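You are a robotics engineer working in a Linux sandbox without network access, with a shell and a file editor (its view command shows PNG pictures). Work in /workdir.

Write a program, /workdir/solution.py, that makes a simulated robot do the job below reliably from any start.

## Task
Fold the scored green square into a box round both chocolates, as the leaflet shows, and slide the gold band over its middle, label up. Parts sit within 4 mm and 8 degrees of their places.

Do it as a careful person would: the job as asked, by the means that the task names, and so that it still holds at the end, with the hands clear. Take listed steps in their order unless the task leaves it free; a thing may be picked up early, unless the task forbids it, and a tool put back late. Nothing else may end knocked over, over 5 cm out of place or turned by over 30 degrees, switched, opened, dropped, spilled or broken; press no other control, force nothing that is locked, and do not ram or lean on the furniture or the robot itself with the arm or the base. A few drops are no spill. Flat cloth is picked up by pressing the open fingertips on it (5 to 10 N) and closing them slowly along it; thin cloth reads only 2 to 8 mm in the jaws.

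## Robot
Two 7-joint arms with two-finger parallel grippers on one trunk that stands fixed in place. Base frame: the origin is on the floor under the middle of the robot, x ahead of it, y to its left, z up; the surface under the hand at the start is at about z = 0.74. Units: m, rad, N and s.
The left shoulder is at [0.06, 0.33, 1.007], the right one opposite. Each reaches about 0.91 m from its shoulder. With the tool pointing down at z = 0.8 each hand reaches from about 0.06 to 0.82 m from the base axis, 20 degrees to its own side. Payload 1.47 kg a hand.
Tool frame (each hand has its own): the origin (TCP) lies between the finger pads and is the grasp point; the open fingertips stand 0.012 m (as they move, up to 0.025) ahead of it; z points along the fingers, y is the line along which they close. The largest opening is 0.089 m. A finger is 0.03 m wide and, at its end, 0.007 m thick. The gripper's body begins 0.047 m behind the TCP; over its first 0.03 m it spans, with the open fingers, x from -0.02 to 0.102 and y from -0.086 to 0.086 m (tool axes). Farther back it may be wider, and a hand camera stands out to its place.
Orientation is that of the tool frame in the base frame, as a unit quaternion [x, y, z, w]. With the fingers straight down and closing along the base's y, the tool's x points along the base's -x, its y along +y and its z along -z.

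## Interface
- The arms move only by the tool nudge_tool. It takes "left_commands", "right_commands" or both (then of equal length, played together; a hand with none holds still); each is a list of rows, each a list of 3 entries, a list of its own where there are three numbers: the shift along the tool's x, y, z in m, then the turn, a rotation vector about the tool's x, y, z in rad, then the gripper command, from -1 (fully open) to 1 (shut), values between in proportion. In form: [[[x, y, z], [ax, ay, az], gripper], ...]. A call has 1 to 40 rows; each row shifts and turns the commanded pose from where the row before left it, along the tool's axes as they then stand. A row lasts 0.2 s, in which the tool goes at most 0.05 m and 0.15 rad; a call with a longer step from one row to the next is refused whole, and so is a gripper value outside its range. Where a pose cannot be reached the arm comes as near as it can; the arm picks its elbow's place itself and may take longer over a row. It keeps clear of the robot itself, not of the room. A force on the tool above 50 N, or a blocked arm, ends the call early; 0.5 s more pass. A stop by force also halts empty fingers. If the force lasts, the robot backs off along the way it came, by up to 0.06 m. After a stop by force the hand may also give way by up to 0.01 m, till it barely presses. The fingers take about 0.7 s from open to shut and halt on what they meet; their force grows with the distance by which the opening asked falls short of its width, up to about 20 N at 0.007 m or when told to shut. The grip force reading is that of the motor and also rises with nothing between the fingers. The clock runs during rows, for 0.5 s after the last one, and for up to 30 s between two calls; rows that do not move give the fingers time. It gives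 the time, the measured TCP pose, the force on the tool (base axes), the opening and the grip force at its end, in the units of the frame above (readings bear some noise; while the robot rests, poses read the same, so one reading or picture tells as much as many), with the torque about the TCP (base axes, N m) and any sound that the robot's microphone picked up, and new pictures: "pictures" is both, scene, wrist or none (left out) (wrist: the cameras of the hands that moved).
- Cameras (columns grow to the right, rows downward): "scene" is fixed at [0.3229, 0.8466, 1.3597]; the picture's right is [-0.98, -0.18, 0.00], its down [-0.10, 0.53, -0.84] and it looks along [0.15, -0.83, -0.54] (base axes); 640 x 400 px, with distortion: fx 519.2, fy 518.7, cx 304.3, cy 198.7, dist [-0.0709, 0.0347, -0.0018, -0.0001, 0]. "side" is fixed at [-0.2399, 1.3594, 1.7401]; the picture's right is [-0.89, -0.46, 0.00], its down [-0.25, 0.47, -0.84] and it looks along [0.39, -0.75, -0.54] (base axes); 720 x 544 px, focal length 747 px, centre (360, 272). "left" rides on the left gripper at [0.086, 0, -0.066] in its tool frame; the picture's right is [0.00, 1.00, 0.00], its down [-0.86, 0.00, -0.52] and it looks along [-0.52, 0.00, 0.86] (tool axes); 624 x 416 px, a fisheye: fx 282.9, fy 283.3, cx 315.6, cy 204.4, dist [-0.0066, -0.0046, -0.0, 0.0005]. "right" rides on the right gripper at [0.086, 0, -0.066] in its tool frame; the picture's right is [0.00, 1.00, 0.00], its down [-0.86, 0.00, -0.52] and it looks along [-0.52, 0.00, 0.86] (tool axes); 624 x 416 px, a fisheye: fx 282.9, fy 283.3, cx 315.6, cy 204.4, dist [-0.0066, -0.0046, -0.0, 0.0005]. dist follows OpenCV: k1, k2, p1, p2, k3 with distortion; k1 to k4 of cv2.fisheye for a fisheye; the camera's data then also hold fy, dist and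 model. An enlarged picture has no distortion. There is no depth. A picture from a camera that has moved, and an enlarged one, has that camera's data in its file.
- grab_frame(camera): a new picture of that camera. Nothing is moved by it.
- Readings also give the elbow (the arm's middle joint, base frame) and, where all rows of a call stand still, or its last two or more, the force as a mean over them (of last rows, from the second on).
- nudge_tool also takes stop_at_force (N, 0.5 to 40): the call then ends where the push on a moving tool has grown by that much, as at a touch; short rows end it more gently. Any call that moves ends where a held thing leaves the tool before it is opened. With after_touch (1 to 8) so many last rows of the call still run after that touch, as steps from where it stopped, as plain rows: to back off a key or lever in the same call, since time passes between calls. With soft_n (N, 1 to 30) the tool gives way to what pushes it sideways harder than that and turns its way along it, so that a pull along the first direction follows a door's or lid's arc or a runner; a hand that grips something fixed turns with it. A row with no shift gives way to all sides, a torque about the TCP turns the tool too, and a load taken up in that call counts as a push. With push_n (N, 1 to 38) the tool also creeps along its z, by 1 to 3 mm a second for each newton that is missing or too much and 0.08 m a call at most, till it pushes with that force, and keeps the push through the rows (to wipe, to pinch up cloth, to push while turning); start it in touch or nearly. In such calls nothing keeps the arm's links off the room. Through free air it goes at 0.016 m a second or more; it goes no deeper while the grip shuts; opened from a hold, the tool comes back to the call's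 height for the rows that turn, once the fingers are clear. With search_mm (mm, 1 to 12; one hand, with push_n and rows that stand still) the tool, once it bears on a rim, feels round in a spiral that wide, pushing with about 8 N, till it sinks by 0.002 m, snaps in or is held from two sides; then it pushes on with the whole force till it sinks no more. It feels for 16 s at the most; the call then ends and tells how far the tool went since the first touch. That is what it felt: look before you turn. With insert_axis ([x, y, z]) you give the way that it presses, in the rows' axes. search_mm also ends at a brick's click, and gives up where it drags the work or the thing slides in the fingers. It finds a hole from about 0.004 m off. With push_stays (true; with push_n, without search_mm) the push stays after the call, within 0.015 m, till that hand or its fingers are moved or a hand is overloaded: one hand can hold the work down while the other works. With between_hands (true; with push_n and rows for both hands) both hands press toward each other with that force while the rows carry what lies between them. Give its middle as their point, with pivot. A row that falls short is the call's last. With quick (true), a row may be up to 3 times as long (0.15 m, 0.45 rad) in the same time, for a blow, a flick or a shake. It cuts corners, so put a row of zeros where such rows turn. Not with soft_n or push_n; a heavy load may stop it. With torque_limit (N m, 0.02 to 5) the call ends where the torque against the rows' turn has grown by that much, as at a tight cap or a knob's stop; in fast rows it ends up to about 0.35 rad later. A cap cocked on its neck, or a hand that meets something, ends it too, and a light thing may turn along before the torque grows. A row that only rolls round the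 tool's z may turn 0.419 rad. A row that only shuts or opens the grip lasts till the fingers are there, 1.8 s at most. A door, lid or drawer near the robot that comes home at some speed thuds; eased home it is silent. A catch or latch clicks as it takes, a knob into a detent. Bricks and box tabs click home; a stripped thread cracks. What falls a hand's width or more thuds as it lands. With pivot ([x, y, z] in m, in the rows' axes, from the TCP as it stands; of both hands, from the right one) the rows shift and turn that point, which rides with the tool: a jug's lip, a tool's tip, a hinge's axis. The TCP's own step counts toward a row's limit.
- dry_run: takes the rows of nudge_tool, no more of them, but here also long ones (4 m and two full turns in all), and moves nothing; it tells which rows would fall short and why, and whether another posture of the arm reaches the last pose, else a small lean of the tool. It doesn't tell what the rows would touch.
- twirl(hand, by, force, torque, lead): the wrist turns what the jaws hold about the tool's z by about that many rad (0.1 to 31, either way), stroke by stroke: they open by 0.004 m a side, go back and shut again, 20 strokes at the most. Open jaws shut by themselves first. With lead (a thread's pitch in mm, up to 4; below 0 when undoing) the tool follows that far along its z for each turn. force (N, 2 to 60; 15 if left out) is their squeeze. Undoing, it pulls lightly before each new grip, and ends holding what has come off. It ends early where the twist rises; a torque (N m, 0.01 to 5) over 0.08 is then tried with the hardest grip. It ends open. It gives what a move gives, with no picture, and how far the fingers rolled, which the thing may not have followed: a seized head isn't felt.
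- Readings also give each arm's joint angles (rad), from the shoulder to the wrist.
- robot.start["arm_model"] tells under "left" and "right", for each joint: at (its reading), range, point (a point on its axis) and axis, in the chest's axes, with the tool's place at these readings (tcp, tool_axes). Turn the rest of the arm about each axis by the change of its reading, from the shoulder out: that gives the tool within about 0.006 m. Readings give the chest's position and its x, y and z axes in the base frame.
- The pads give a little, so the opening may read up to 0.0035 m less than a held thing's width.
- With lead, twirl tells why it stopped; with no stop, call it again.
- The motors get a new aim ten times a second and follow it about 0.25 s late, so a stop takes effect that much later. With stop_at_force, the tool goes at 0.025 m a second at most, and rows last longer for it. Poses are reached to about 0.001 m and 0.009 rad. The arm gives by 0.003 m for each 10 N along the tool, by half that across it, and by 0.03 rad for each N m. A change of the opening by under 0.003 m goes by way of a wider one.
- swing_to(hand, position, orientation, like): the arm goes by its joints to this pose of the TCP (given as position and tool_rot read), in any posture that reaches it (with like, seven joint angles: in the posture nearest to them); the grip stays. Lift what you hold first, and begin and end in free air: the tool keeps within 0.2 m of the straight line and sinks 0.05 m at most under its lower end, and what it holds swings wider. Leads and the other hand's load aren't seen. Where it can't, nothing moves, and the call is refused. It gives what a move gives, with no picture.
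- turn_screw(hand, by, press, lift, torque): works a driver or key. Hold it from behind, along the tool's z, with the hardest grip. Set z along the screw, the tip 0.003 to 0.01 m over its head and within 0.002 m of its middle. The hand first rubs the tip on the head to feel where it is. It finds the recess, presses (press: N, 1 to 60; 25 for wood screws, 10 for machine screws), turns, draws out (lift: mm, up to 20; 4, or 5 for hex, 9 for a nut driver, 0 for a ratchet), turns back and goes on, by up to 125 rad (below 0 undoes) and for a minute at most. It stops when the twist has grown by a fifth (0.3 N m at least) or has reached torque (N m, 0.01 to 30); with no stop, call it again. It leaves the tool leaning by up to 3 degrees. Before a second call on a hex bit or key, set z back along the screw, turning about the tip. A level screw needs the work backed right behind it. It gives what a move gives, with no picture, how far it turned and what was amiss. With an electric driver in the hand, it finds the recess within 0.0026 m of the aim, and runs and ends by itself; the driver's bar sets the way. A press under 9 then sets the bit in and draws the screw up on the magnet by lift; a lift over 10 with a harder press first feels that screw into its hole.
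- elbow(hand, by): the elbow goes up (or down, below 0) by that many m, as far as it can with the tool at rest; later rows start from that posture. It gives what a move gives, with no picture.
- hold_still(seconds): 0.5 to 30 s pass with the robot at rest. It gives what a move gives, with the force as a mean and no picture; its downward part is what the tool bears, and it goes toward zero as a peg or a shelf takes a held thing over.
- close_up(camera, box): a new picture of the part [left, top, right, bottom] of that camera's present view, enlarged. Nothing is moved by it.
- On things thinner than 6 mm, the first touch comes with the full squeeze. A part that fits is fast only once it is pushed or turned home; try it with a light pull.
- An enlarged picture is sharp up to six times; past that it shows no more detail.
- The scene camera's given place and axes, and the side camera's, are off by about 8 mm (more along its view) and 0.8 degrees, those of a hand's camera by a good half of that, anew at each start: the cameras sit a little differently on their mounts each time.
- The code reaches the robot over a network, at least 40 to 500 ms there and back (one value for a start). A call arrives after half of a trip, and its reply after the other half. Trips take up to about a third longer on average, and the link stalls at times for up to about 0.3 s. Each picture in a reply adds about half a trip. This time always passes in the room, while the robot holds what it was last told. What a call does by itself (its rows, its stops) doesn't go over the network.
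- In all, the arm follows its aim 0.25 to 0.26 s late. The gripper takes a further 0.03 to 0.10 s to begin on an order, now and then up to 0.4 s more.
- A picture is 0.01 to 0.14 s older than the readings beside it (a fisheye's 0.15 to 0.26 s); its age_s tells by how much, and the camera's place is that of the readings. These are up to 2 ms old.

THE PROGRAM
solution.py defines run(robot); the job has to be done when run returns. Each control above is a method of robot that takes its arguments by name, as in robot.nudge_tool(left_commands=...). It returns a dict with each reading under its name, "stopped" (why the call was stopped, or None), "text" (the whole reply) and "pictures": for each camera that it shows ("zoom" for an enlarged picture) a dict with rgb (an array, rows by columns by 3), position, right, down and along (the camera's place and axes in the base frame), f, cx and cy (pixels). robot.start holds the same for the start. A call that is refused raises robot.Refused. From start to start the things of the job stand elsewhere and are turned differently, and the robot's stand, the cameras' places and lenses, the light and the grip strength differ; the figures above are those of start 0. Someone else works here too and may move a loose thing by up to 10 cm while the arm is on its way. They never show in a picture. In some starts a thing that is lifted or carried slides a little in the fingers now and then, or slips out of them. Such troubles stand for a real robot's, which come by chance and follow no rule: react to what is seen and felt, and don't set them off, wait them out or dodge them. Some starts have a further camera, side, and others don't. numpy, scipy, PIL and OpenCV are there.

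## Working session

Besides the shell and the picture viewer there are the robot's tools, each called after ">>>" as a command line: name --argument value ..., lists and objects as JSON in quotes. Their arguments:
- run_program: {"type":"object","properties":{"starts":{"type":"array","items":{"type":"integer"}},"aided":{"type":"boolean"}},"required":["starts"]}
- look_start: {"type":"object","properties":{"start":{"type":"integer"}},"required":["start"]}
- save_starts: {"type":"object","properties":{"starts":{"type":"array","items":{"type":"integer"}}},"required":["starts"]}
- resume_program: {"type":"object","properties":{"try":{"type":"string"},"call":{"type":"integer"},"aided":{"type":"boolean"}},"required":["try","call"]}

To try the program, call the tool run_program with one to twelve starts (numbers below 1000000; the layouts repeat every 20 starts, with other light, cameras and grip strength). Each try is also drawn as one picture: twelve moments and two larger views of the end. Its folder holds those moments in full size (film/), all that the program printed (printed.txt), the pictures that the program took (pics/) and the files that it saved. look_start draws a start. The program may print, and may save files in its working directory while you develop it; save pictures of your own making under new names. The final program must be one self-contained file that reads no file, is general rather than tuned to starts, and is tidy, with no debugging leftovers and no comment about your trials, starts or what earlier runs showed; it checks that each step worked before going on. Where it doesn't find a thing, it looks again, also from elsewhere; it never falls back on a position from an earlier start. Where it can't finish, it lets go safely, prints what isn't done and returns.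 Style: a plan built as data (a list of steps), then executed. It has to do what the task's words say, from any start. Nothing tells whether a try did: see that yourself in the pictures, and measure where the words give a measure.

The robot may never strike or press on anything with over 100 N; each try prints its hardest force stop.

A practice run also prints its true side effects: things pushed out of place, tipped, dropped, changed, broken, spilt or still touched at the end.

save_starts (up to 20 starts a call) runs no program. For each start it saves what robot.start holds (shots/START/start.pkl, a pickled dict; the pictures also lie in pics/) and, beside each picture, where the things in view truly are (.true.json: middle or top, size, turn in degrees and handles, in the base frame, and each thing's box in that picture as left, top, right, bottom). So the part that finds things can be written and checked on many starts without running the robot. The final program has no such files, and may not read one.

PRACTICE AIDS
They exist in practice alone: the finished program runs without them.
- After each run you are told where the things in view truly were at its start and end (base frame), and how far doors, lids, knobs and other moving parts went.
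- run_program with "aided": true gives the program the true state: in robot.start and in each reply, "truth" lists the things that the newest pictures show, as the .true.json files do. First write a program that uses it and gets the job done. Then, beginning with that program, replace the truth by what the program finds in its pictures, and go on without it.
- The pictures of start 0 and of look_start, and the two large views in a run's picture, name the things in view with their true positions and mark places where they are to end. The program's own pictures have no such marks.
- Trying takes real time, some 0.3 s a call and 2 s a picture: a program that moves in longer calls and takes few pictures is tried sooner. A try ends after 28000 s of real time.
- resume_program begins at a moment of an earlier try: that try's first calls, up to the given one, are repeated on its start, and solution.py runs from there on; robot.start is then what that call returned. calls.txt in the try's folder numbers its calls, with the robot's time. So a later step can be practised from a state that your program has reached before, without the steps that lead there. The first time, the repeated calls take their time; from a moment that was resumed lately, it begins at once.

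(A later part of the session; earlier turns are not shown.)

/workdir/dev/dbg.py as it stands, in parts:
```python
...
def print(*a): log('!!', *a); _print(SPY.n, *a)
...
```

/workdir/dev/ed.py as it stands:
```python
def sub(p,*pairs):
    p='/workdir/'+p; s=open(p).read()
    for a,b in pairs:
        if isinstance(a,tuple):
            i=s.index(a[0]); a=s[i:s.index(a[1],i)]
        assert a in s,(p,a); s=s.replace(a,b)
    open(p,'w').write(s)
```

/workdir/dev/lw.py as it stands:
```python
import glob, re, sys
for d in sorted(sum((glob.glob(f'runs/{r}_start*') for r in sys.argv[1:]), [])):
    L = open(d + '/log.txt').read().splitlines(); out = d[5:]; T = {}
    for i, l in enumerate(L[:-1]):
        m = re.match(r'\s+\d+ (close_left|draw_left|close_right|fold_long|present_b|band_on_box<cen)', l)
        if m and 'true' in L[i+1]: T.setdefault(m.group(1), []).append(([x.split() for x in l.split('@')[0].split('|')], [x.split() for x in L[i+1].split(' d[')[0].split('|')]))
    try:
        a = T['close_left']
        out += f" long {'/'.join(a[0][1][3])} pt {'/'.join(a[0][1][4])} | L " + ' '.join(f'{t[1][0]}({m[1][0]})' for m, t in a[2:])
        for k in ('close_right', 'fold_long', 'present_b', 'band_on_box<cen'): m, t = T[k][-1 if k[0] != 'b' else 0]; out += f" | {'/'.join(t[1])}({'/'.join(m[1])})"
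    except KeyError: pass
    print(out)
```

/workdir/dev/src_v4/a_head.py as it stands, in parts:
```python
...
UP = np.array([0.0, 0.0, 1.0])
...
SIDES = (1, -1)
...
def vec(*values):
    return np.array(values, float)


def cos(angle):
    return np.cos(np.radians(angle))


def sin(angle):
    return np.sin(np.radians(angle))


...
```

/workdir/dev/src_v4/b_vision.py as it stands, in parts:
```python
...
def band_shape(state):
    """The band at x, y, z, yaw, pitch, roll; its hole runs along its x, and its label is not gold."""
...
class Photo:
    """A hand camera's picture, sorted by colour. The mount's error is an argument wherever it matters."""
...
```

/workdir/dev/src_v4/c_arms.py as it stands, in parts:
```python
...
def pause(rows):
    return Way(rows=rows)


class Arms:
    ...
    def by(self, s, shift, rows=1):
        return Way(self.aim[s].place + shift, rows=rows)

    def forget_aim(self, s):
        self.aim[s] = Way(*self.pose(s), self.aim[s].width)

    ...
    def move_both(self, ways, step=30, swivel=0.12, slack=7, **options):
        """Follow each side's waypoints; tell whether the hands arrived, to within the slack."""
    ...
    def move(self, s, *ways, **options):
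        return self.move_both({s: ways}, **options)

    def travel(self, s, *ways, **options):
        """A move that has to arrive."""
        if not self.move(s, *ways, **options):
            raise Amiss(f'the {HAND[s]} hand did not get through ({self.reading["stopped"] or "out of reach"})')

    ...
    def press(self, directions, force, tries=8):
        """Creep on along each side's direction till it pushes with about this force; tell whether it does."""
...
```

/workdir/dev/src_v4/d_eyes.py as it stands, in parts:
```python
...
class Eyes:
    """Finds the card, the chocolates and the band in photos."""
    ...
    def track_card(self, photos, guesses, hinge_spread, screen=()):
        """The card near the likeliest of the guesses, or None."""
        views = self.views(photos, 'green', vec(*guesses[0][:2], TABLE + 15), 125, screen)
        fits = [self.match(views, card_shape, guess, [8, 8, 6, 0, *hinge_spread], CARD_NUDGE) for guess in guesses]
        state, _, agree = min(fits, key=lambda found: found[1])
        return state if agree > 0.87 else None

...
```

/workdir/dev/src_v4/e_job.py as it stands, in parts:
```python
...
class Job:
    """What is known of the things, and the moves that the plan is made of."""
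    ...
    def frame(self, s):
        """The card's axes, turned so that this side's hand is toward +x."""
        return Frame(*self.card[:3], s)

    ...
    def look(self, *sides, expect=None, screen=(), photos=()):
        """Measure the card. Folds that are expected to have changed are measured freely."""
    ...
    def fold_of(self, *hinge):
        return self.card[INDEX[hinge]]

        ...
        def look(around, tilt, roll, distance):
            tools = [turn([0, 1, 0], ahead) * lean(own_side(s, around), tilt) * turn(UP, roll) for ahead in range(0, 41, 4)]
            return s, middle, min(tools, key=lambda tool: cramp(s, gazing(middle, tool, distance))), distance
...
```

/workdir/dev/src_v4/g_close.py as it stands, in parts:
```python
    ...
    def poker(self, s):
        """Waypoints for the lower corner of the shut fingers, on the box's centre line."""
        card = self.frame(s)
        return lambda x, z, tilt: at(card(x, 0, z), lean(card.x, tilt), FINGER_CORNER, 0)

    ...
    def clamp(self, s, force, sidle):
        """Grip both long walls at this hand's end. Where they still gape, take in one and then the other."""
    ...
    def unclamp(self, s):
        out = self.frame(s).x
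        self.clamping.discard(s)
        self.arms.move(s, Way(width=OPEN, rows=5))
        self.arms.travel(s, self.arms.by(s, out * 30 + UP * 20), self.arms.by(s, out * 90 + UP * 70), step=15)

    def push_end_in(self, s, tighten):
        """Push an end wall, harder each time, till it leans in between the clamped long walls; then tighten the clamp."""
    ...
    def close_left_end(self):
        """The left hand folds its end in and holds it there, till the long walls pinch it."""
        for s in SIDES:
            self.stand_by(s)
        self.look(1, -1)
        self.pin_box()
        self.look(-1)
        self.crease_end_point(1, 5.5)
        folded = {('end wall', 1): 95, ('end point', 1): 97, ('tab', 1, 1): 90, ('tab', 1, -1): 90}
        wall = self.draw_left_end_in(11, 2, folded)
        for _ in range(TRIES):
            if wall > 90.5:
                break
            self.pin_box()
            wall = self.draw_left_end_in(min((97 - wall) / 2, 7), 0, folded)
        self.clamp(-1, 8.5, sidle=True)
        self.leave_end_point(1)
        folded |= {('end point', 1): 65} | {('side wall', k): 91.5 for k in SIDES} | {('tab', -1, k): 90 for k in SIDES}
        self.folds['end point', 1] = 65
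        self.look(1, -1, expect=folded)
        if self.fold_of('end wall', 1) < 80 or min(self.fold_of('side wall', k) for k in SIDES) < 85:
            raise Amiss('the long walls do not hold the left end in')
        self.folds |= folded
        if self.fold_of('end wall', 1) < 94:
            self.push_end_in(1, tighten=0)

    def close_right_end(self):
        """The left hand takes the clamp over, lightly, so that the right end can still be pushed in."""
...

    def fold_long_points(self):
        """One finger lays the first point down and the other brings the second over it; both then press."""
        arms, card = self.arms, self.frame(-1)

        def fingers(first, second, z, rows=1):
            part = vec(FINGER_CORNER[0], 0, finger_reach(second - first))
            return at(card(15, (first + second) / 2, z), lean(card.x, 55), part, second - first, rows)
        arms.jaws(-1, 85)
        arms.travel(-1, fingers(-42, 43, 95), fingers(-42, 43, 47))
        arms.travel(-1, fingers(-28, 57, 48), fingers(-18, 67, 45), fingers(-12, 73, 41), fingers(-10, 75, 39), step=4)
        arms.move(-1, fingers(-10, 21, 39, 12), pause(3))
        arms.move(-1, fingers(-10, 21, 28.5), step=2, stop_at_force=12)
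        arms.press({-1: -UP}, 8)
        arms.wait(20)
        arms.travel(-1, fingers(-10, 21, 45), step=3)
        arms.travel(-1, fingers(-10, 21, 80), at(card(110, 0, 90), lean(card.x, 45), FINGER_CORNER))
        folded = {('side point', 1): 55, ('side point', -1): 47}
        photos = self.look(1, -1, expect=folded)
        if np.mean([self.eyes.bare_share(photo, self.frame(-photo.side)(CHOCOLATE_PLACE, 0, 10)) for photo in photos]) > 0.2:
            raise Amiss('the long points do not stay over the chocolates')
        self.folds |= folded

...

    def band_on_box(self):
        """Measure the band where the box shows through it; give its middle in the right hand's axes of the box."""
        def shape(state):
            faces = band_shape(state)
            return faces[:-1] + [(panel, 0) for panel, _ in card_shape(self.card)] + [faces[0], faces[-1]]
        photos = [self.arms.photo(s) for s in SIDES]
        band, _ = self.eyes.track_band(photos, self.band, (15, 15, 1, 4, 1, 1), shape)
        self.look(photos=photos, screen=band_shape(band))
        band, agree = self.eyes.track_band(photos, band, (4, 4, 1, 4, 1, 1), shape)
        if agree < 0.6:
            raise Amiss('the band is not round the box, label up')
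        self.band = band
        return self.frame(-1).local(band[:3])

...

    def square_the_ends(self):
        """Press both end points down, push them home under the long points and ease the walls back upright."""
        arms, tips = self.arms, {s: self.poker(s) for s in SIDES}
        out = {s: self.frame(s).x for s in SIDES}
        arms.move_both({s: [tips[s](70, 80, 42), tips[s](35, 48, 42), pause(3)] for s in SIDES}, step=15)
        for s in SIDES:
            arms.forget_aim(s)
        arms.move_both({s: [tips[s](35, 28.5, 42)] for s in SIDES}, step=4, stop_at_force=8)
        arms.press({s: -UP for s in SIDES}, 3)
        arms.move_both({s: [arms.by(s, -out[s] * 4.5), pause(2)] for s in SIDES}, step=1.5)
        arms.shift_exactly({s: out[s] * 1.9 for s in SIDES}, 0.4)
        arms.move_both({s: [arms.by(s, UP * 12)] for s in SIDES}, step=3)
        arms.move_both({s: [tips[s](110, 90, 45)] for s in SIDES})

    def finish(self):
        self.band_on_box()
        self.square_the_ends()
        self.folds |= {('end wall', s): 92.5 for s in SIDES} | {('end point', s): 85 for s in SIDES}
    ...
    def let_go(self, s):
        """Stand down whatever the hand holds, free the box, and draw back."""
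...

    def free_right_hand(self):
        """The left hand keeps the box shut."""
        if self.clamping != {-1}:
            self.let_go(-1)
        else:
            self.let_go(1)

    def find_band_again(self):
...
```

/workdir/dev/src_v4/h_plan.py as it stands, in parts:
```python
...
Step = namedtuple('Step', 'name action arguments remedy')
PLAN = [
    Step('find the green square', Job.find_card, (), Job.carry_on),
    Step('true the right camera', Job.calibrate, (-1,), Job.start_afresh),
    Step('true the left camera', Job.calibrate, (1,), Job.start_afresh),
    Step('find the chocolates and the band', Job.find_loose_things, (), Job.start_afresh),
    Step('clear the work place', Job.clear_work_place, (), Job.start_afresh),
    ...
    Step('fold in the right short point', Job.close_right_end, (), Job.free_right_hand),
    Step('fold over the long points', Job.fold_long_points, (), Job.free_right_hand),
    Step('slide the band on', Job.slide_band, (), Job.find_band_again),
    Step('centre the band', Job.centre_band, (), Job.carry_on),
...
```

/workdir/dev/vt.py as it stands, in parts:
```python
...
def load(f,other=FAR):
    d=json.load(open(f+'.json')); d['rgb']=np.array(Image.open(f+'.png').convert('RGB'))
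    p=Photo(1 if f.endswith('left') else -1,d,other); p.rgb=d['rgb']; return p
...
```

View /workdir/dev/m.png

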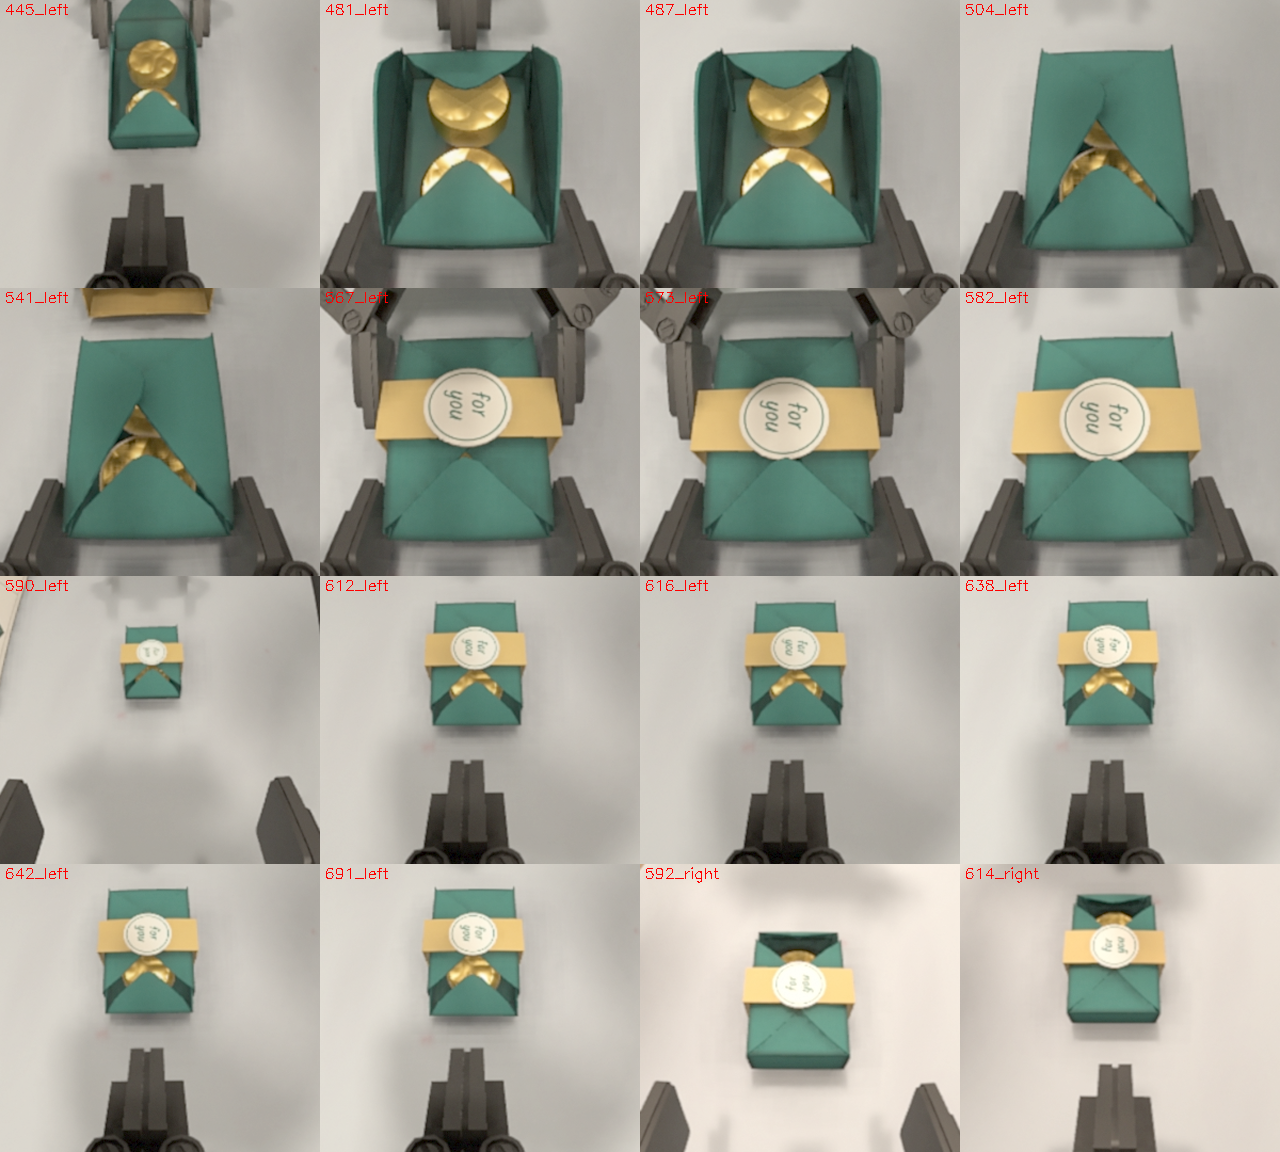

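```bash
cd /workdir; python3 - <<'E'
import cv2, numpy as np, glob, json, os
rows=[]
for st in (63,60,62,64,68):
    fs=sorted(glob.glob(f'runs/047_start{st}/pics/*_left.png'),key=lambda f:int(os.path.basename(f).split('_')[0]))
    fs=[f for f in fs if json.load(open(f[:-4]+'.json'))['position'][2]<0.93 and int(os.path.basename(f).split('_')[0])>400]
    print(st,[os.path.basename(f)[:3] for f in fs])
    k=[i for i,f in enumerate(fs) if (cv2.imread(f)[150:220,280:350].astype(int).min(2)>170).sum()>600]
    k=k[0] if k else len(fs)-3
    T=[]
    for f in fs[k-3:k+1]:
        im=cv2.imread(f)[90:310,190:440]
        im=cv2.resize(im,(300,264),interpolation=cv2.INTER_CUBIC); im=(255*(im/255.)**0.6).astype(np.uint8)
        cv2.putText(im,f'{st} '+os.path.basename(f)[:3],(4,14),0,0.5,(0,0,255),1); T.append(im)
    if len(T)==4: rows.append(np.hstack(T))
cv2.imwrite('dev/m.png',np.vstack(rows))
E
sed -n 1,75p src/b_vision.py
```

```text
63 ['481', '487', '504', '541', '567', '573', '582']
60 ['467', '473', '492', '528', '557', '563', '575']
62 ['491', '498', '515', '551', '582', '588', '597']
64 ['456', '462', '481', '519', '550', '557', '564', '572']
68 ['409', '453', '459', '477', '513', '542', '548', '557']

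# ---------------------------------------------------------------- shapes
# The card's state is its place, its yaw, its height and twelve hinge angles. "End" panels are the
# short ones, on its +x or -x side; "side" panels are the long ones, on its +y or -y side.

HINGES = ([('tab', s, k) for s in SIDES for k in SIDES]
          + [(name, s) for name in ('end wall', 'end point', 'side wall', 'side point') for s in SIDES])
INDEX = {hinge: 4 + i for i, hinge in enumerate(HINGES)}
FLAT = [{'tab': 22, 'end wall': 9, 'side wall': 9}.get(hinge[0], 16) for hinge in HINGES]


def mirrored(half):
    return np.array(half + [(along, -across) for along, across in half[::-1]], float)


BASE = mirrored([(-45, 32), (45, 32)])
TAB = np.array([(0, 1.5), (21, 2.5), (21.8, 7.8), (6.8, 22.8), (0, 24)])
PANELS = {'end': (45, mirrored([(0, 30.5), (26, 30.5)]), mirrored([(0, 29), (10.5, 23.2), (28.6, 5), (30.6, 0)])),
          'side': (32, mirrored([(0, 45), (27.5, 45)]), mirrored([(0, 43.2), (10.6, 34.5), (40, 5), (42, 0)]))}
CIRCLE = np.array([heading(angle) for angle in range(0, 360, 15)])
CHOCOLATE = np.vstack([CIRCLE * radius + UP * z for radius, z in ((19, -9), (19.7, -7), (19.7, 7), (19, 9))])
BAND_SIZE, LABEL_RADIUS = vec(26, 72, 34.5), 17


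def card_shape(state):
    """The card's panels, each as (corners, value in the mask)."""
    frame = Frame(*state[:3])
    floor = frame(0, 0, 0.8 + state[3])
    panels = [floor + BASE @ frame.axes[:2]]
    for kind, (reach, wall, point) in PANELS.items():
        for s in SIDES:
            out, across = (frame.x * s, frame.y) if kind == 'end' else (frame.y * s, frame.x)
            fold = state[INDEX[kind + ' wall', s]]
            both = fold + state[INDEX[kind + ' point', s]]
            foot, rise = floor + out * reach, out * cos(fold) + UP * sin(fold)
            panels.append(foot + wall @ [rise, across])
            panels.append(foot + rise * wall[1, 0] + point @ [out * cos(both) + UP * sin(both), across])
            for k in SIDES if kind == 'end' else ():
                tab = state[INDEX['tab', s, k]]
                flap = across * k * cos(tab) + (UP * cos(fold) - out * sin(fold)) * sin(tab)
                panels.append(foot + across * k * 30.4 + TAB @ [flap, rise])
    return [(panel, 255) for panel in panels]


def chocolate_shape(state):
    """A chocolate with its middle at the state's x, y, z."""
    return [(state[:3] + CHOCOLATE, 255)]


def band_turn(state):
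    return Rot.from_euler('ZYX', state[3:6], degrees=True)


def band_shape(state):
    """The band at x, y, z, yaw, pitch, roll; its hole runs along its x, and its label is not gold."""
    ring = [(1, 1), (-1, 1), (-1, -1), (1, -1)]
    faces = [np.array([(-1, *a), (1, *a), (1, *b), (-1, *b)]) * BAND_SIZE / 2 for a, b in zip(ring, ring[1:] + ring[:1])]
    label = CIRCLE * LABEL_RADIUS + UP * BAND_SIZE[2] / 2
    axes = band_turn(state).as_matrix().T
    return [(state[:3] + face @ axes, 255) for face in faces] + [(state[:3] + label @ axes, 0)]


# ---------------------------------------------------------------- pictures

def finger_reach(width):
    """How far the fingertips stand ahead of the TCP at this opening."""
    return -29.7 + np.sqrt(55 ** 2 - (width / 2 - 9) ** 2)


def hand_boxes(width):
    """Boxes round a hand, in its own axes: body, camera, knuckles and fingers."""
    tip, half = finger_reach(width), width / 2
    return np.array([[(-45, -58, -350), (45, 58, -44)], [(40, -26, -130), (115, 26, -60)],
                     [(-18, -half - 45, -65), (18, half + 45, tip - 45)],
                     [(-17, half - 1, tip - 45), (17, half + 13, tip + 1)],
```

View /workdir/dev/m.png

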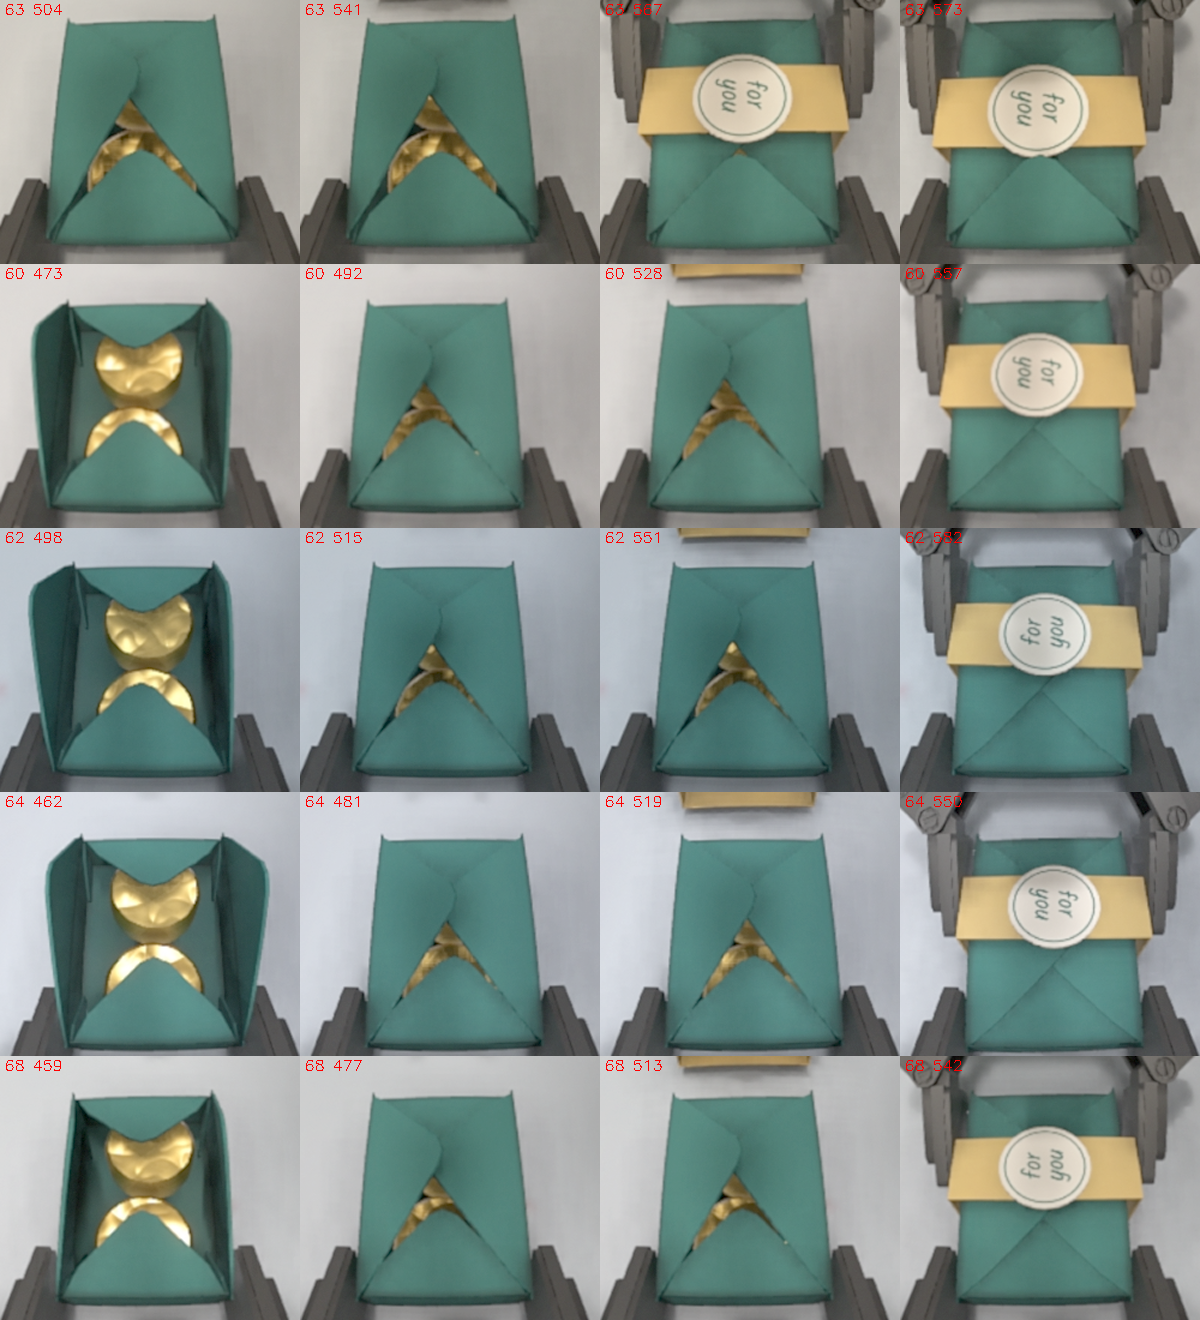

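```bash
cd /workdir; dev/b.sh; cat src/d_eyes.py | sed -n 1,75p; sed -n 75,125p src/b_vision.py
```

```text
built

# ---------------------------------------------------------------- finding things

MAP_GRAIN = 2.0
MAP = np.stack(np.meshgrid(np.arange(150, 760, MAP_GRAIN), np.arange(-480, 620, MAP_GRAIN)), -1)
CARD_NUDGE = vec(0.5, 0.5, 0.5, 1, *[2] * 12)
BAND_NUDGE = vec(0.5, 0.5, 1, 1, 2, 2)


def band_parts(band):
    """Three points along the band, each with about 18 mm of it round about."""
    return [band[:3] + heading(band[3] + 90) * along for along in (-22, 0, 22)]


class Eyes:
    """Finds the card, the chocolates and the band in photos."""

    def __init__(self):
        self.mount = {s: np.zeros(6) for s in SIDES}

    def views(self, photos, colour, middle, radius, screen=()):
        return [View(photo, self.mount[photo.side], colour, middle, radius, screen) for photo in photos]

    def blobs(self, photos, colour, height, least_area, most_area):
        """Places of a colour's patches at a height over the table, on which all photos that show them agree."""
        points = np.dstack([MAP, np.full(MAP.shape[:2], TABLE + height)])
        seen, known = np.zeros((2, *MAP.shape[:2]))
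        for photo in photos:
            place, axes = photo.pose(self.mount[photo.side])
            rays = (points - place) @ axes.T
            pixels = photo.pixels(rays)
            clear = (1 - photo.blocked(rays, pixels, self.mount[photo.side])) * (rays[..., 2] > 0)
            clear = clear / np.linalg.norm(rays, axis=2) ** 4
            seen += clear * photo.sample(photo.masks[colour], pixels)
            known += clear
        mask = cv2.morphologyEx((seen > 0.6 * known).astype(np.uint8), cv2.MORPH_CLOSE, np.ones((3, 3), np.uint8))
        _, _, stats, middles = cv2.connectedComponentsWithStats(mask)
        return [vec(*(MAP[0, 0] + middle * MAP_GRAIN), TABLE + height)
                for area, middle in zip(stats[1:, cv2.CC_STAT_AREA] * MAP_GRAIN ** 2, middles[1:]) if least_area < area < most_area]

    def clearest(self, photos, point, count):
        """The photos that show a point best."""
        def rank(photo):
            ray = photo.axes @ (point - photo.position)
            ring = (point + CIRCLE * 30 - photo.position) @ photo.axes.T
            hidden = photo.sample(photo.hidden, photo.pixels(ring[None]), 1.0).mean()
            return np.linalg.norm(ray) * (1 + 3 * hidden) + 1e4 * (ray[2] < 0)
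        return sorted(photos, key=rank)[:count]

    @staticmethod
    def match(views, shape, guess, spread, nudge, **options):
        """A shape fitted to views: its state, the misfit, and how well the outlines agree."""
        def mismatch(state, coarse):
            drawn = shape(state)
            return np.concatenate([view.mismatch(drawn, coarse) for view in views])
        state, misfit = fit(mismatch, np.array(guess, float), np.array(spread, float), nudge, **options)
        agree, in_sight = np.array([view.overlap(shape(state)) for view in views]).T
        return state, misfit, np.average(agree, weights=in_sight + 1e-6) * (in_sight.max() > 0.25)

    def search_card(self, photos, folds, yaws):
        """The card wherever it lies, or None."""
        best = None
        for point in self.blobs(photos, 'green', 8, 2000, 45000):
            views = self.views(self.clearest(photos, point, 1), 'green', point, 140)
            for yaw in yaws:
                found = self.match(views, card_shape, [*point[:2], yaw, 0, *folds], [40, 40, 40, 4] + [0] * 12,
                                   CARD_NUDGE, levels=(16, 8, 4))
                if found[2] > 0.85 and (best is None or found[1] < best[1]):
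                    best = found
        return None if best is None else best[0] * (np.arange(16) != 3)

    def track_card(self, photos, guesses, hinge_spread, screen=()):
        """The card near the likeliest of the guesses, or None."""
        views = self.views(photos, 'green', vec(*guesses[0][:2], TABLE + 15), 125, screen)
        fits = [self.match(views, card_shape, guess, [8, 8, 6, 0, *hinge_spread], CARD_NUDGE) for guess in guesses]
                     [(-17, half - 1, tip - 45), (17, half + 13, tip + 1)],
                     [(-17, -half - 13, tip - 45), (17, 1 - half, tip + 1)]])


def grown(image, size):
    return cv2.dilate(image, np.ones((size, size), np.uint8))


def cover(excess, total, pure):
    """How much of each pixel has a colour, from that colour's excess over grey."""
    core = (excess > pure * total + 0.015).astype(np.uint8)
    full = grown(excess * core, 5)
    return np.maximum(core, np.clip(excess / np.maximum(full, 1e-3), 0, 1) * (full > 0)).astype(np.float32)


def with_glints(gold, light):
    """The gold together with its highlights, which are too bright to have a colour."""
    core = (gold > 0.5).astype(np.uint8)
    bright = light > max(0.88 * light.max(), 1.08)
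    between = cv2.morphologyEx(core, cv2.MORPH_CLOSE, cv2.getStructuringElement(cv2.MORPH_ELLIPSE, (31, 31))) > 0
    _, patches = cv2.connectedComponents(((core > 0) | (bright & between)).astype(np.uint8))
    foil = np.zeros_like(core)
    for patch in np.unique(patches[bright & between]):
        outlines, _ = cv2.findContours((patches == patch).astype(np.uint8), cv2.RETR_EXTERNAL, cv2.CHAIN_APPROX_SIMPLE)
        cv2.fillPoly(foil, outlines, 1)
    return np.maximum(gold, cv2.erode(foil, np.ones((3, 3), np.uint8)) | (bright & between)).astype(np.float32)


class Photo:
    """A hand camera's picture, sorted by colour. The mount's error is an argument wherever it matters."""

    def __init__(self, side, picture, other_hand):
        self.side, self.other_hand = side, other_hand
        self.position = np.array(picture['position']) * 1000
        self.axes = np.array([picture['right'], picture['down'], picture['along']])
        self.focal, self.middle = vec(picture['f'], picture['fy']), vec(picture['cx'], picture['cy'])
        self.dist = picture['dist']
        rgb = cv2.GaussianBlur(np.asarray(picture['rgb'], np.float32), (0, 0), 0.6)
        pixels = rgb[:300:3, 100:-100:3].reshape(-1, 3)
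        greyish = pixels[(np.ptp(pixels, axis=1) < 0.25 * pixels.max(1)) & (pixels.min(1) > 45)]
        grey = np.median(greyish, axis=0) if len(greyish) > 50 else vec(150, 150, 150)
        red, green, blue = np.moveaxis(rgb / grey.astype(np.float32), 2, 0)
        gold = cover(red - blue, red + blue, 0.24)
        foil = with_glints(gold * (red > 0.3), red)
        glow = grown((foil > 0.5).astype(np.uint8), 45)
        self.masks = {'green': cover(green - red, green + red, 0.22 - 0.15 * glow), 'gold': gold, 'foil': foil}
        dark = (red + green + blue < 1.05) & (np.maximum(gold, self.masks['green']) < 0.5)
        self.hidden = grown(dark.astype(np.float32), 3)
        self.hidden[int(0.86 * len(rgb)):] = 1

    def pose(self, mount):
```

>>> run_program --starts '[63]' --aided true

```text
start 63: the program ran to its end; ended at 1100 s after 569 calls; force stops 0; side effects: none; picture: runs/048_start63/film.png
truly, at the start (base frame, m): scored green square middle [0.459, 0.186, 0.741], turned 7.0 degrees; gold paper band middle [0.377, 0.007, 0.764], turned 5.0 degrees; round chocolate middle [0.448, -0.154, 0.749], turned 171.0 degrees; round chocolate middle [0.46, 0.031, 0.755], turned -74.0 degrees; scored green square right back tab middle [0.509, 0.23, 0.746], turned to 22.0 degrees (shut 90.0, open 0.0); swap box leaflet middle [0.734, 0.233, 0.873], turned -73.0 degrees; scored green square right point middle [0.539, 0.195, 0.749], turned to 16.0 degrees (shut 90.0, open 0.0); scored green square back point middle [0.45, 0.258, 0.751], turned to 16.0 degrees (shut 90.0, open 0.0); scored green square right wall middle [0.516, 0.192, 0.743], turned to 8.9 degrees (shut 90.0, open 0.0); scored green square back wall middle [0.453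, 0.231, 0.743], turned to 9.0 degrees (shut 90.0, open 0.0); scored green square right front tab middle [0.518, 0.154, 0.746], turned to 22.0 degrees (shut 90.0, open 0.0); scored green square left back tab middle [0.399, 0.218, 0.746], turned to 22.0 degrees (shut 90.0, open 0.0); scored green square front wall middle [0.464, 0.14, 0.743], turned to 9.0 degrees (shut 90.0, open 0.0); scored green square front point middle [0.467, 0.113, 0.751], turned to 16.0 degrees (shut 86.0, open 0.0); scored green square left wall middle [0.401, 0.179, 0.743], turned to 8.9 degrees (shut 90.0, open 0.0); scored green square left point middle [0.378, 0.177, 0.749], turned to 16.0 degrees (shut 90.0, open 0.0)
truly, at the end (base frame, m): scored green square middle [0.418, 0.307, 0.742], turned -76.0 degrees; gold paper band middle [0.419, 0.307, 0.758], turned 103.0 degrees; round chocolate middle [0.424, 0.285, 0.751], turned -165.0 degrees; round chocolate middle [0.414, 0.324, 0.751], turned -63.0 degrees; scored green square left point middle [0.411, 0.338, 0.768], turned to 84.6 degrees (shut 90.0, open 0.0); scored green square left wall middle [0.408, 0.349, 0.755], turned to 93.1 degrees (shut 90.0, open 0.0); scored green square right point middle [0.426, 0.274, 0.768], turned to 87.2 degrees (shut 90.0, open 0.0); scored green square right wall middle [0.429, 0.263, 0.755], turned to 90.5 degrees (shut 90.0, open 0.0); scored green square left back tab middle [0.439, 0.348, 0.752], turned to 89.7 degrees (shut 90.0, open 0.0); scored green square right front tab middle [0.398, 0.264, 0.752], turned to 89.8 degrees (shut 90.0, open 0.0); scored green square left front tab middle [0.38, 0.334, 0.752], turned to 89.7 degrees (shut 90.0, open 0.0); scored green square right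 back tab middle [0.457, 0.279, 0.752], turned to 89.8 degrees (shut 90.0, open 0.0); swap trimmings board middle [0.407, -0.038, 0.743], turned -65.0 degrees; scored green square back point middle [0.434, 0.31, 0.771], turned to 82.9 degrees (shut 90.0, open 0.0); scored green square front point middle [0.402, 0.303, 0.77], turned to 87.5 degrees (shut 86.0, open 0.0); scored green square back wall middle [0.449, 0.314, 0.755], turned to 91.0 degrees (shut 90.0, open 0.0)
truly, parts that move: scored green square right back tab turns from 90 (shut) to 0 (open) degrees: 22 at the start, 22 to 144.1 on the way, 89.8 at the end; scored green square right point turns from 90 (shut) to 0 (open) degrees: 16 at the start, 16 to 107.6 on the way, 87.2 at the end; scored green square back point turns from 90 (shut) to 0 (open) degrees: 16 at the start, -11.3 to 87.7 on the way, 82.9 at the end; scored green square right wall turns from 90 (shut) to 0 (open) degrees: 8.9 at the start, 4.6 to 96.3 on the way, 90.5 at the end; scored green square back wall turns from 90 (shut) to 0 (open) degrees: 9 at the start, 3.2 to 133.1 on the way, 91 at the end; scored green square right front tab turns from 90 (shut) to 0 (open) degrees: 22 at the start, 22 to 143.3 on the way, 89.8 at the end; scored green square left back tab turns from 90 (shut) to 0 (open) degrees: 22 at the start, 22 to 144.1 on the way, 89.7 at the end; scored green square front wall turns from 90 (shut) to 0 (open) degrees: 9 at the start, 2.9 to 133.2 on the way, 91 at the end
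569 The box is folded round both chocolates, with the band on its middle.
```

```bash
cd /workdir; python3 dev/lw.py 048; grep -E 'squeeze (1|-1) True ask 6' runs/048_start63/log.txt; cat > dev/off.py <<'E'
import sys, json, pickle, cv2, numpy as np
sys.path.insert(0,'dev'); import final_v2 as S
np.set_printoptions(precision=1, suppress=True, linewidth=200)
rec=pickle.load(open('runs/048_start63/rec.pkl','rb'))
e=S.Eyes(); e.mount=rec[-1]['mount']
def photo(f):
    p=json.load(open(f'runs/047_start63/pics/{f}.json')); p['rgb']=cv2.imread(f'runs/047_start63/pics/{f}.png')[...,::-1]
    return p
def hand(p):
    ax=np.array([p['right'],p['down'],p['along']]); loc=np.array([[0,1,0],[-0.857,0,-0.515],[-0.515,0,0.857]])
    R=S.Rot.from_matrix(ax.T@loc); return np.array(p['position'])*1000-R.apply(S.CAMERA),R
for l,r,wl,wr,f in (('445_left','447_right',0,64,[90]*4+[95,39,65,17,91,91,3,3]),('481_left','483_right',64,0,[90]*4+[95,95,65,65,91,91,3,3]),('487_left','489_right',64,0,[90]*4+[95,95,65,65,91,91,3,3]),('504_left','507_right',64,0,[90]*4+[93,95,65,65,91,91,55,47]),('541_left','543_right',64,72,[90]*4+[93,95,65,65,91,91,55,47])):
    L,R=photo(l),photo(r)
    ph=[S.Photo(1,L,(*hand(R),wr)),S.Photo(-1,R,(*hand(L),wl))]
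    print(l,e.track_card(ph,[S.vec(418,303,100,0,*f)],[3]*4+[12]*2+[3]*6))
E
python3 dev/off.py; sed -n 405,470p runs/047_start63/calls.txt | awk '{printf "%s:%s ", $1,$2}'
```

```text
048_start63 long 73/73 pt 1/-1 | L 96(96) | 96/40(93/40) | 94/96(95/96) | 94/95(94/95) | 94/95(93/93)
    squeeze -1 True ask 61.6 w 65.1 f 8.5
    squeeze 1 True ask 62.4 w 64.2 f 5.7
    squeeze -1 True ask 67.2 w 71.9 f 12.9
    squeeze -1 True ask 66.1 w 71.2 f 14.3
445_left [418.2 308.7 102.9   0.   90.   90.   89.7  89.5  95.7  40.9  65.   17.7  91.1  90.2   5.2   9.2]
481_left [418.8 311.5 103.4   0.   90.   90.   90.   90.   92.3  97.2  65.   65.   91.   90.7   4.2   7.7]
487_left [418.2 309.8 102.5   0.   90.   90.   90.   90.   89.8  95.8  65.   65.   91.2  89.3   4.5  10.1]
504_left [418.4 310.2 102.7   0.   90.   90.   90.   90.   86.6  95.6  65.   65.   92.8  90.9  55.   47. ]
541_left [419.  310.1 102.9   0.   90.   90.   90.1  90.   88.1  94.7  64.9  65.   91.6  92.4  55.   47. ]
405:791.5 406:794.1 407:795.4 408:795.7 409:798.7 410:803.1 411:807.1 412:808.5 413:810.2 414:811.8 415:813.4 416:814.4 417:815.9 418:822.7 419:825.3 420:826.9 421:828.5 422:830.9 423:832.3 424:833.9 425:835.5 426:837.2 427:838.8 428:840.4 429:842.0 430:843.6 431:845.0 432:845.3 433:846.8 434:847.1 435:850.8 436:852.6 437:854.0 438:854.3 439:855.8 440:856.1 441:860.6 442:862.7 443:866.3 444:870.1 445:872.1 446:873.6 447:875.2 448:876.8 449:878.4 450:899.2 451:901.7 452:904.5 453:905.8 454:906.1 455:907.6 456:907.9 457:911.7 458:913.3 459:914.4 460:918.5 461:919.5 462:920.9 463:921.2 464:923.5 465:924.8 466:925.1 467:929.3 468:931.1 469:932.5 470:937.1 
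```

```bash
cd /workdir; python3 - <<'E'
import sys; sys.path.insert(0,'dev')
from ed import sub
sub('src/g_close.py',
("    def fold_long_points(self):\n", '''    def keep_left_end_in(self):
        """If the left end has crept out, the right hand holds the long walls while it is pushed in again."""
        self.look(1, -1, expect={('end wall', 1): 88})
        if self.fold_of('end wall', 1) > 91.5 and self.clamping == {1}:
            return
        if -1 not in self.clamping:
            self.clamp(-1, 9, sidle=False)
        if 1 in self.clamping:
            self.unclamp(1)
        self.push_end_in(1, tighten=3.2)
        self.clamp(1, 17, sidle=False)
        self.unclamp(-1)

    def fold_long_points(self):
'''),
("    def band_on_box(self):", "    def band_on_box(self, expect=None):"),
("self.look(photos=photos, screen=band_shape(band))", "self.look(photos=photos, screen=band_shape(band), expect=expect)"),
(("    def square_the_ends(self):", "        arms.move_both({s: [arms.by(s, -out[s] * 4.5)"), '''    def press_end_points(self, *sides):
        arms, tips = self.arms, {s: self.poker(s) for s in sides}
        arms.move_both({s: [tips[s](70, 80, 42), tips[s](35, 48, 42), pause(3)] for s in sides}, step=15)
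        for s in sides:
            arms.forget_aim(s)
        arms.move_both({s: [tips[s](35, 28.5, 42)] for s in sides}, step=4, stop_at_force=8)
        arms.press({s: -UP for s in sides}, 3)

    def leave_end_points(self, *sides):
        self.arms.move_both({s: [self.arms.by(s, UP * 12)] for s in sides}, step=3)
        self.arms.move_both({s: [self.poker(s)(110, 90, 45)] for s in sides})

    def tuck_end(self, s):
        """Lay the point of an end that has sprung out on the chocolate, and draw it in under the long points."""
        arms, tip = self.arms, self.poker(s)
        wall = self.fold_of('end wall', s)
        x, z = 45 + 26 * cos(wall), 0.8 + 26 * sin(wall)
        self.press_end_points(-s)
        arms.travel(s, tip(x + 30, 80, 52), tip(x + 4, z + 22, 52), step=15)
        arms.move(s, *[tip(x - 3 + 12 * cos(a), z + 12 * sin(a), 52) for a in (110, 135, 160, 180)], step=3, stop_at_force=8)
        for _ in range(3):
            arms.press({s: -UP}, 4)
            arms.move(s, arms.by(s, -self.frame(s).x * (x - 43) / 3), step=2)
        self.leave_end_points(*SIDES)

    def square_the_ends(self):
        """Press both end points down, push them home under the long points and ease the walls back upright."""
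        arms, out = self.arms, {s: self.frame(s).x for s in SIDES}
        self.press_end_points(*SIDES)
'''),
('''        arms.move_both({s: [arms.by(s, UP * 12)] for s in SIDES}, step=3)
        arms.move_both({s: [tips[s](110, 90, 45)] for s in SIDES})

    def finish(self):
        self.band_on_box()
''', '''        self.leave_end_points(*SIDES)

    def finish(self):
        for s in SIDES:
            self.band_on_box({('end wall', s): 65, ('end point', s): 72})
            if self.fold_of('end wall', s) < 83:
                self.tuck_end(s)
'''))
sub('src/h_plan.py',
("    Step('fold over the long points', Job.fold_long_points, (), Job.free_right_hand),\n",
"""    Step('keep the left end in', Job.keep_left_end_in, (), Job.carry_on),
    Step('fold over the long points', Job.fold_long_points, (), Job.free_right_hand),
    Step('keep the left end under the long points', Job.keep_left_end_in, (), Job.carry_on),
"""))
E
sed -n '/def press_end_points/,/after a mishap/p' src/g_close.py | sed -n 26,60p; cat dev/ed.py
cat > dev/x2.py <<'E'

# forced troubles (development only)
def pull_left_out(job):
    a = job.arms
    job.band_on_box(); job.press_end_points(*SIDES)
    a.press({1: -UP}, 4)
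    a.move(1, a.by(1, job.frame(1).x * 17 - UP * 3), step=2)
    job.leave_end_points(*SIDES)
def force_keep(job):
    real = job.fold_of; job.fold_of = lambda *h: (job.__dict__.pop('fold_of'), 80)[1]
    job.keep_left_end_in()
names = [s.name for s in PLAN]
PLAN[names.index('keep the left end under the long points')] = Step('forced keep', force_keep, (), Job.carry_on)
PLAN.insert(names.index('square the ends and check the box'), Step('pull out', pull_left_out, (), Job.carry_on))
E
dev/b.sh dev/x2.py
```

```text
    def square_the_ends(self):
        """Press both end points down, push them home under the long points and ease the walls back upright."""
        arms, out = self.arms, {s: self.frame(s).x for s in SIDES}
        self.press_end_points(*SIDES)
        arms.move_both({s: [arms.by(s, -out[s] * 4.5), pause(2)] for s in SIDES}, step=1.5)
        arms.shift_exactly({s: out[s] * 1.9 for s in SIDES}, 0.4)
        self.leave_end_points(*SIDES)

    def finish(self):
        for s in SIDES:
            self.band_on_box({('end wall', s): 65, ('end point', s): 72})
            if self.fold_of('end wall', s) < 83:
                self.tuck_end(s)
        self.square_the_ends()
        self.folds |= {('end wall', s): 92.5 for s in SIDES} | {('end point', s): 85 for s in SIDES}
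        off = np.linalg.norm(self.band_on_box()[:2])
        walls = [self.fold_of(kind, s) for kind in ('end wall', 'side wall') for s in SIDES]
        if not all(87.5 < wall < 95.3 for wall in walls):
            raise Amiss('the walls do not stand square')
        if off > 4:
            raise Amiss('the band is off the middle of the box')

    # ------------------------------------------------------------ after a mishap
def sub(p,*pairs):
    p='/workdir/'+p; s=open(p).read()
    for a,b in pairs:
        if isinstance(a,tuple):
            i=s.index(a[0]); a=s[i:s.index(a[1],i)]
        assert a in s,(p,a); s=s.replace(a,b)
    open(p,'w').write(s)
built
```

```bash
cd /workdir; python3 - <<'E'
import sys; sys.path.insert(0,'dev')
from ed import sub
sub('src/g_close.py',
("self.clamp(-1, 9, sidle=False)","self.clamp(-1, 8.5, sidle=False)"),
("        self.push_end_in(1, tighten=3.2)\n        self.clamp(1, 17, sidle=False)\n","        self.push_end_in(1, tighten=0)\n        self.clamp(1, 15, sidle=False)\n"),
('''    def free_right_hand(self):
        """The left hand keeps the box shut."""
        if self.clamping != {-1}:
            self.let_go(-1)
        else:
            self.let_go(1)
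''','''    def free_other_hand(self):
        """One hand keeps the box shut, the left one if it can."""
        self.let_go(1 if self.clamping == {-1} else -1)
'''))
sub('src/h_plan.py',("free_right_hand","free_other_hand"),("Job.keep_left_end_in, (), Job.carry_on","Job.keep_left_end_in, (), Job.free_other_hand"))
E
dev/b.sh dev/x2.py
```

```text
built
```

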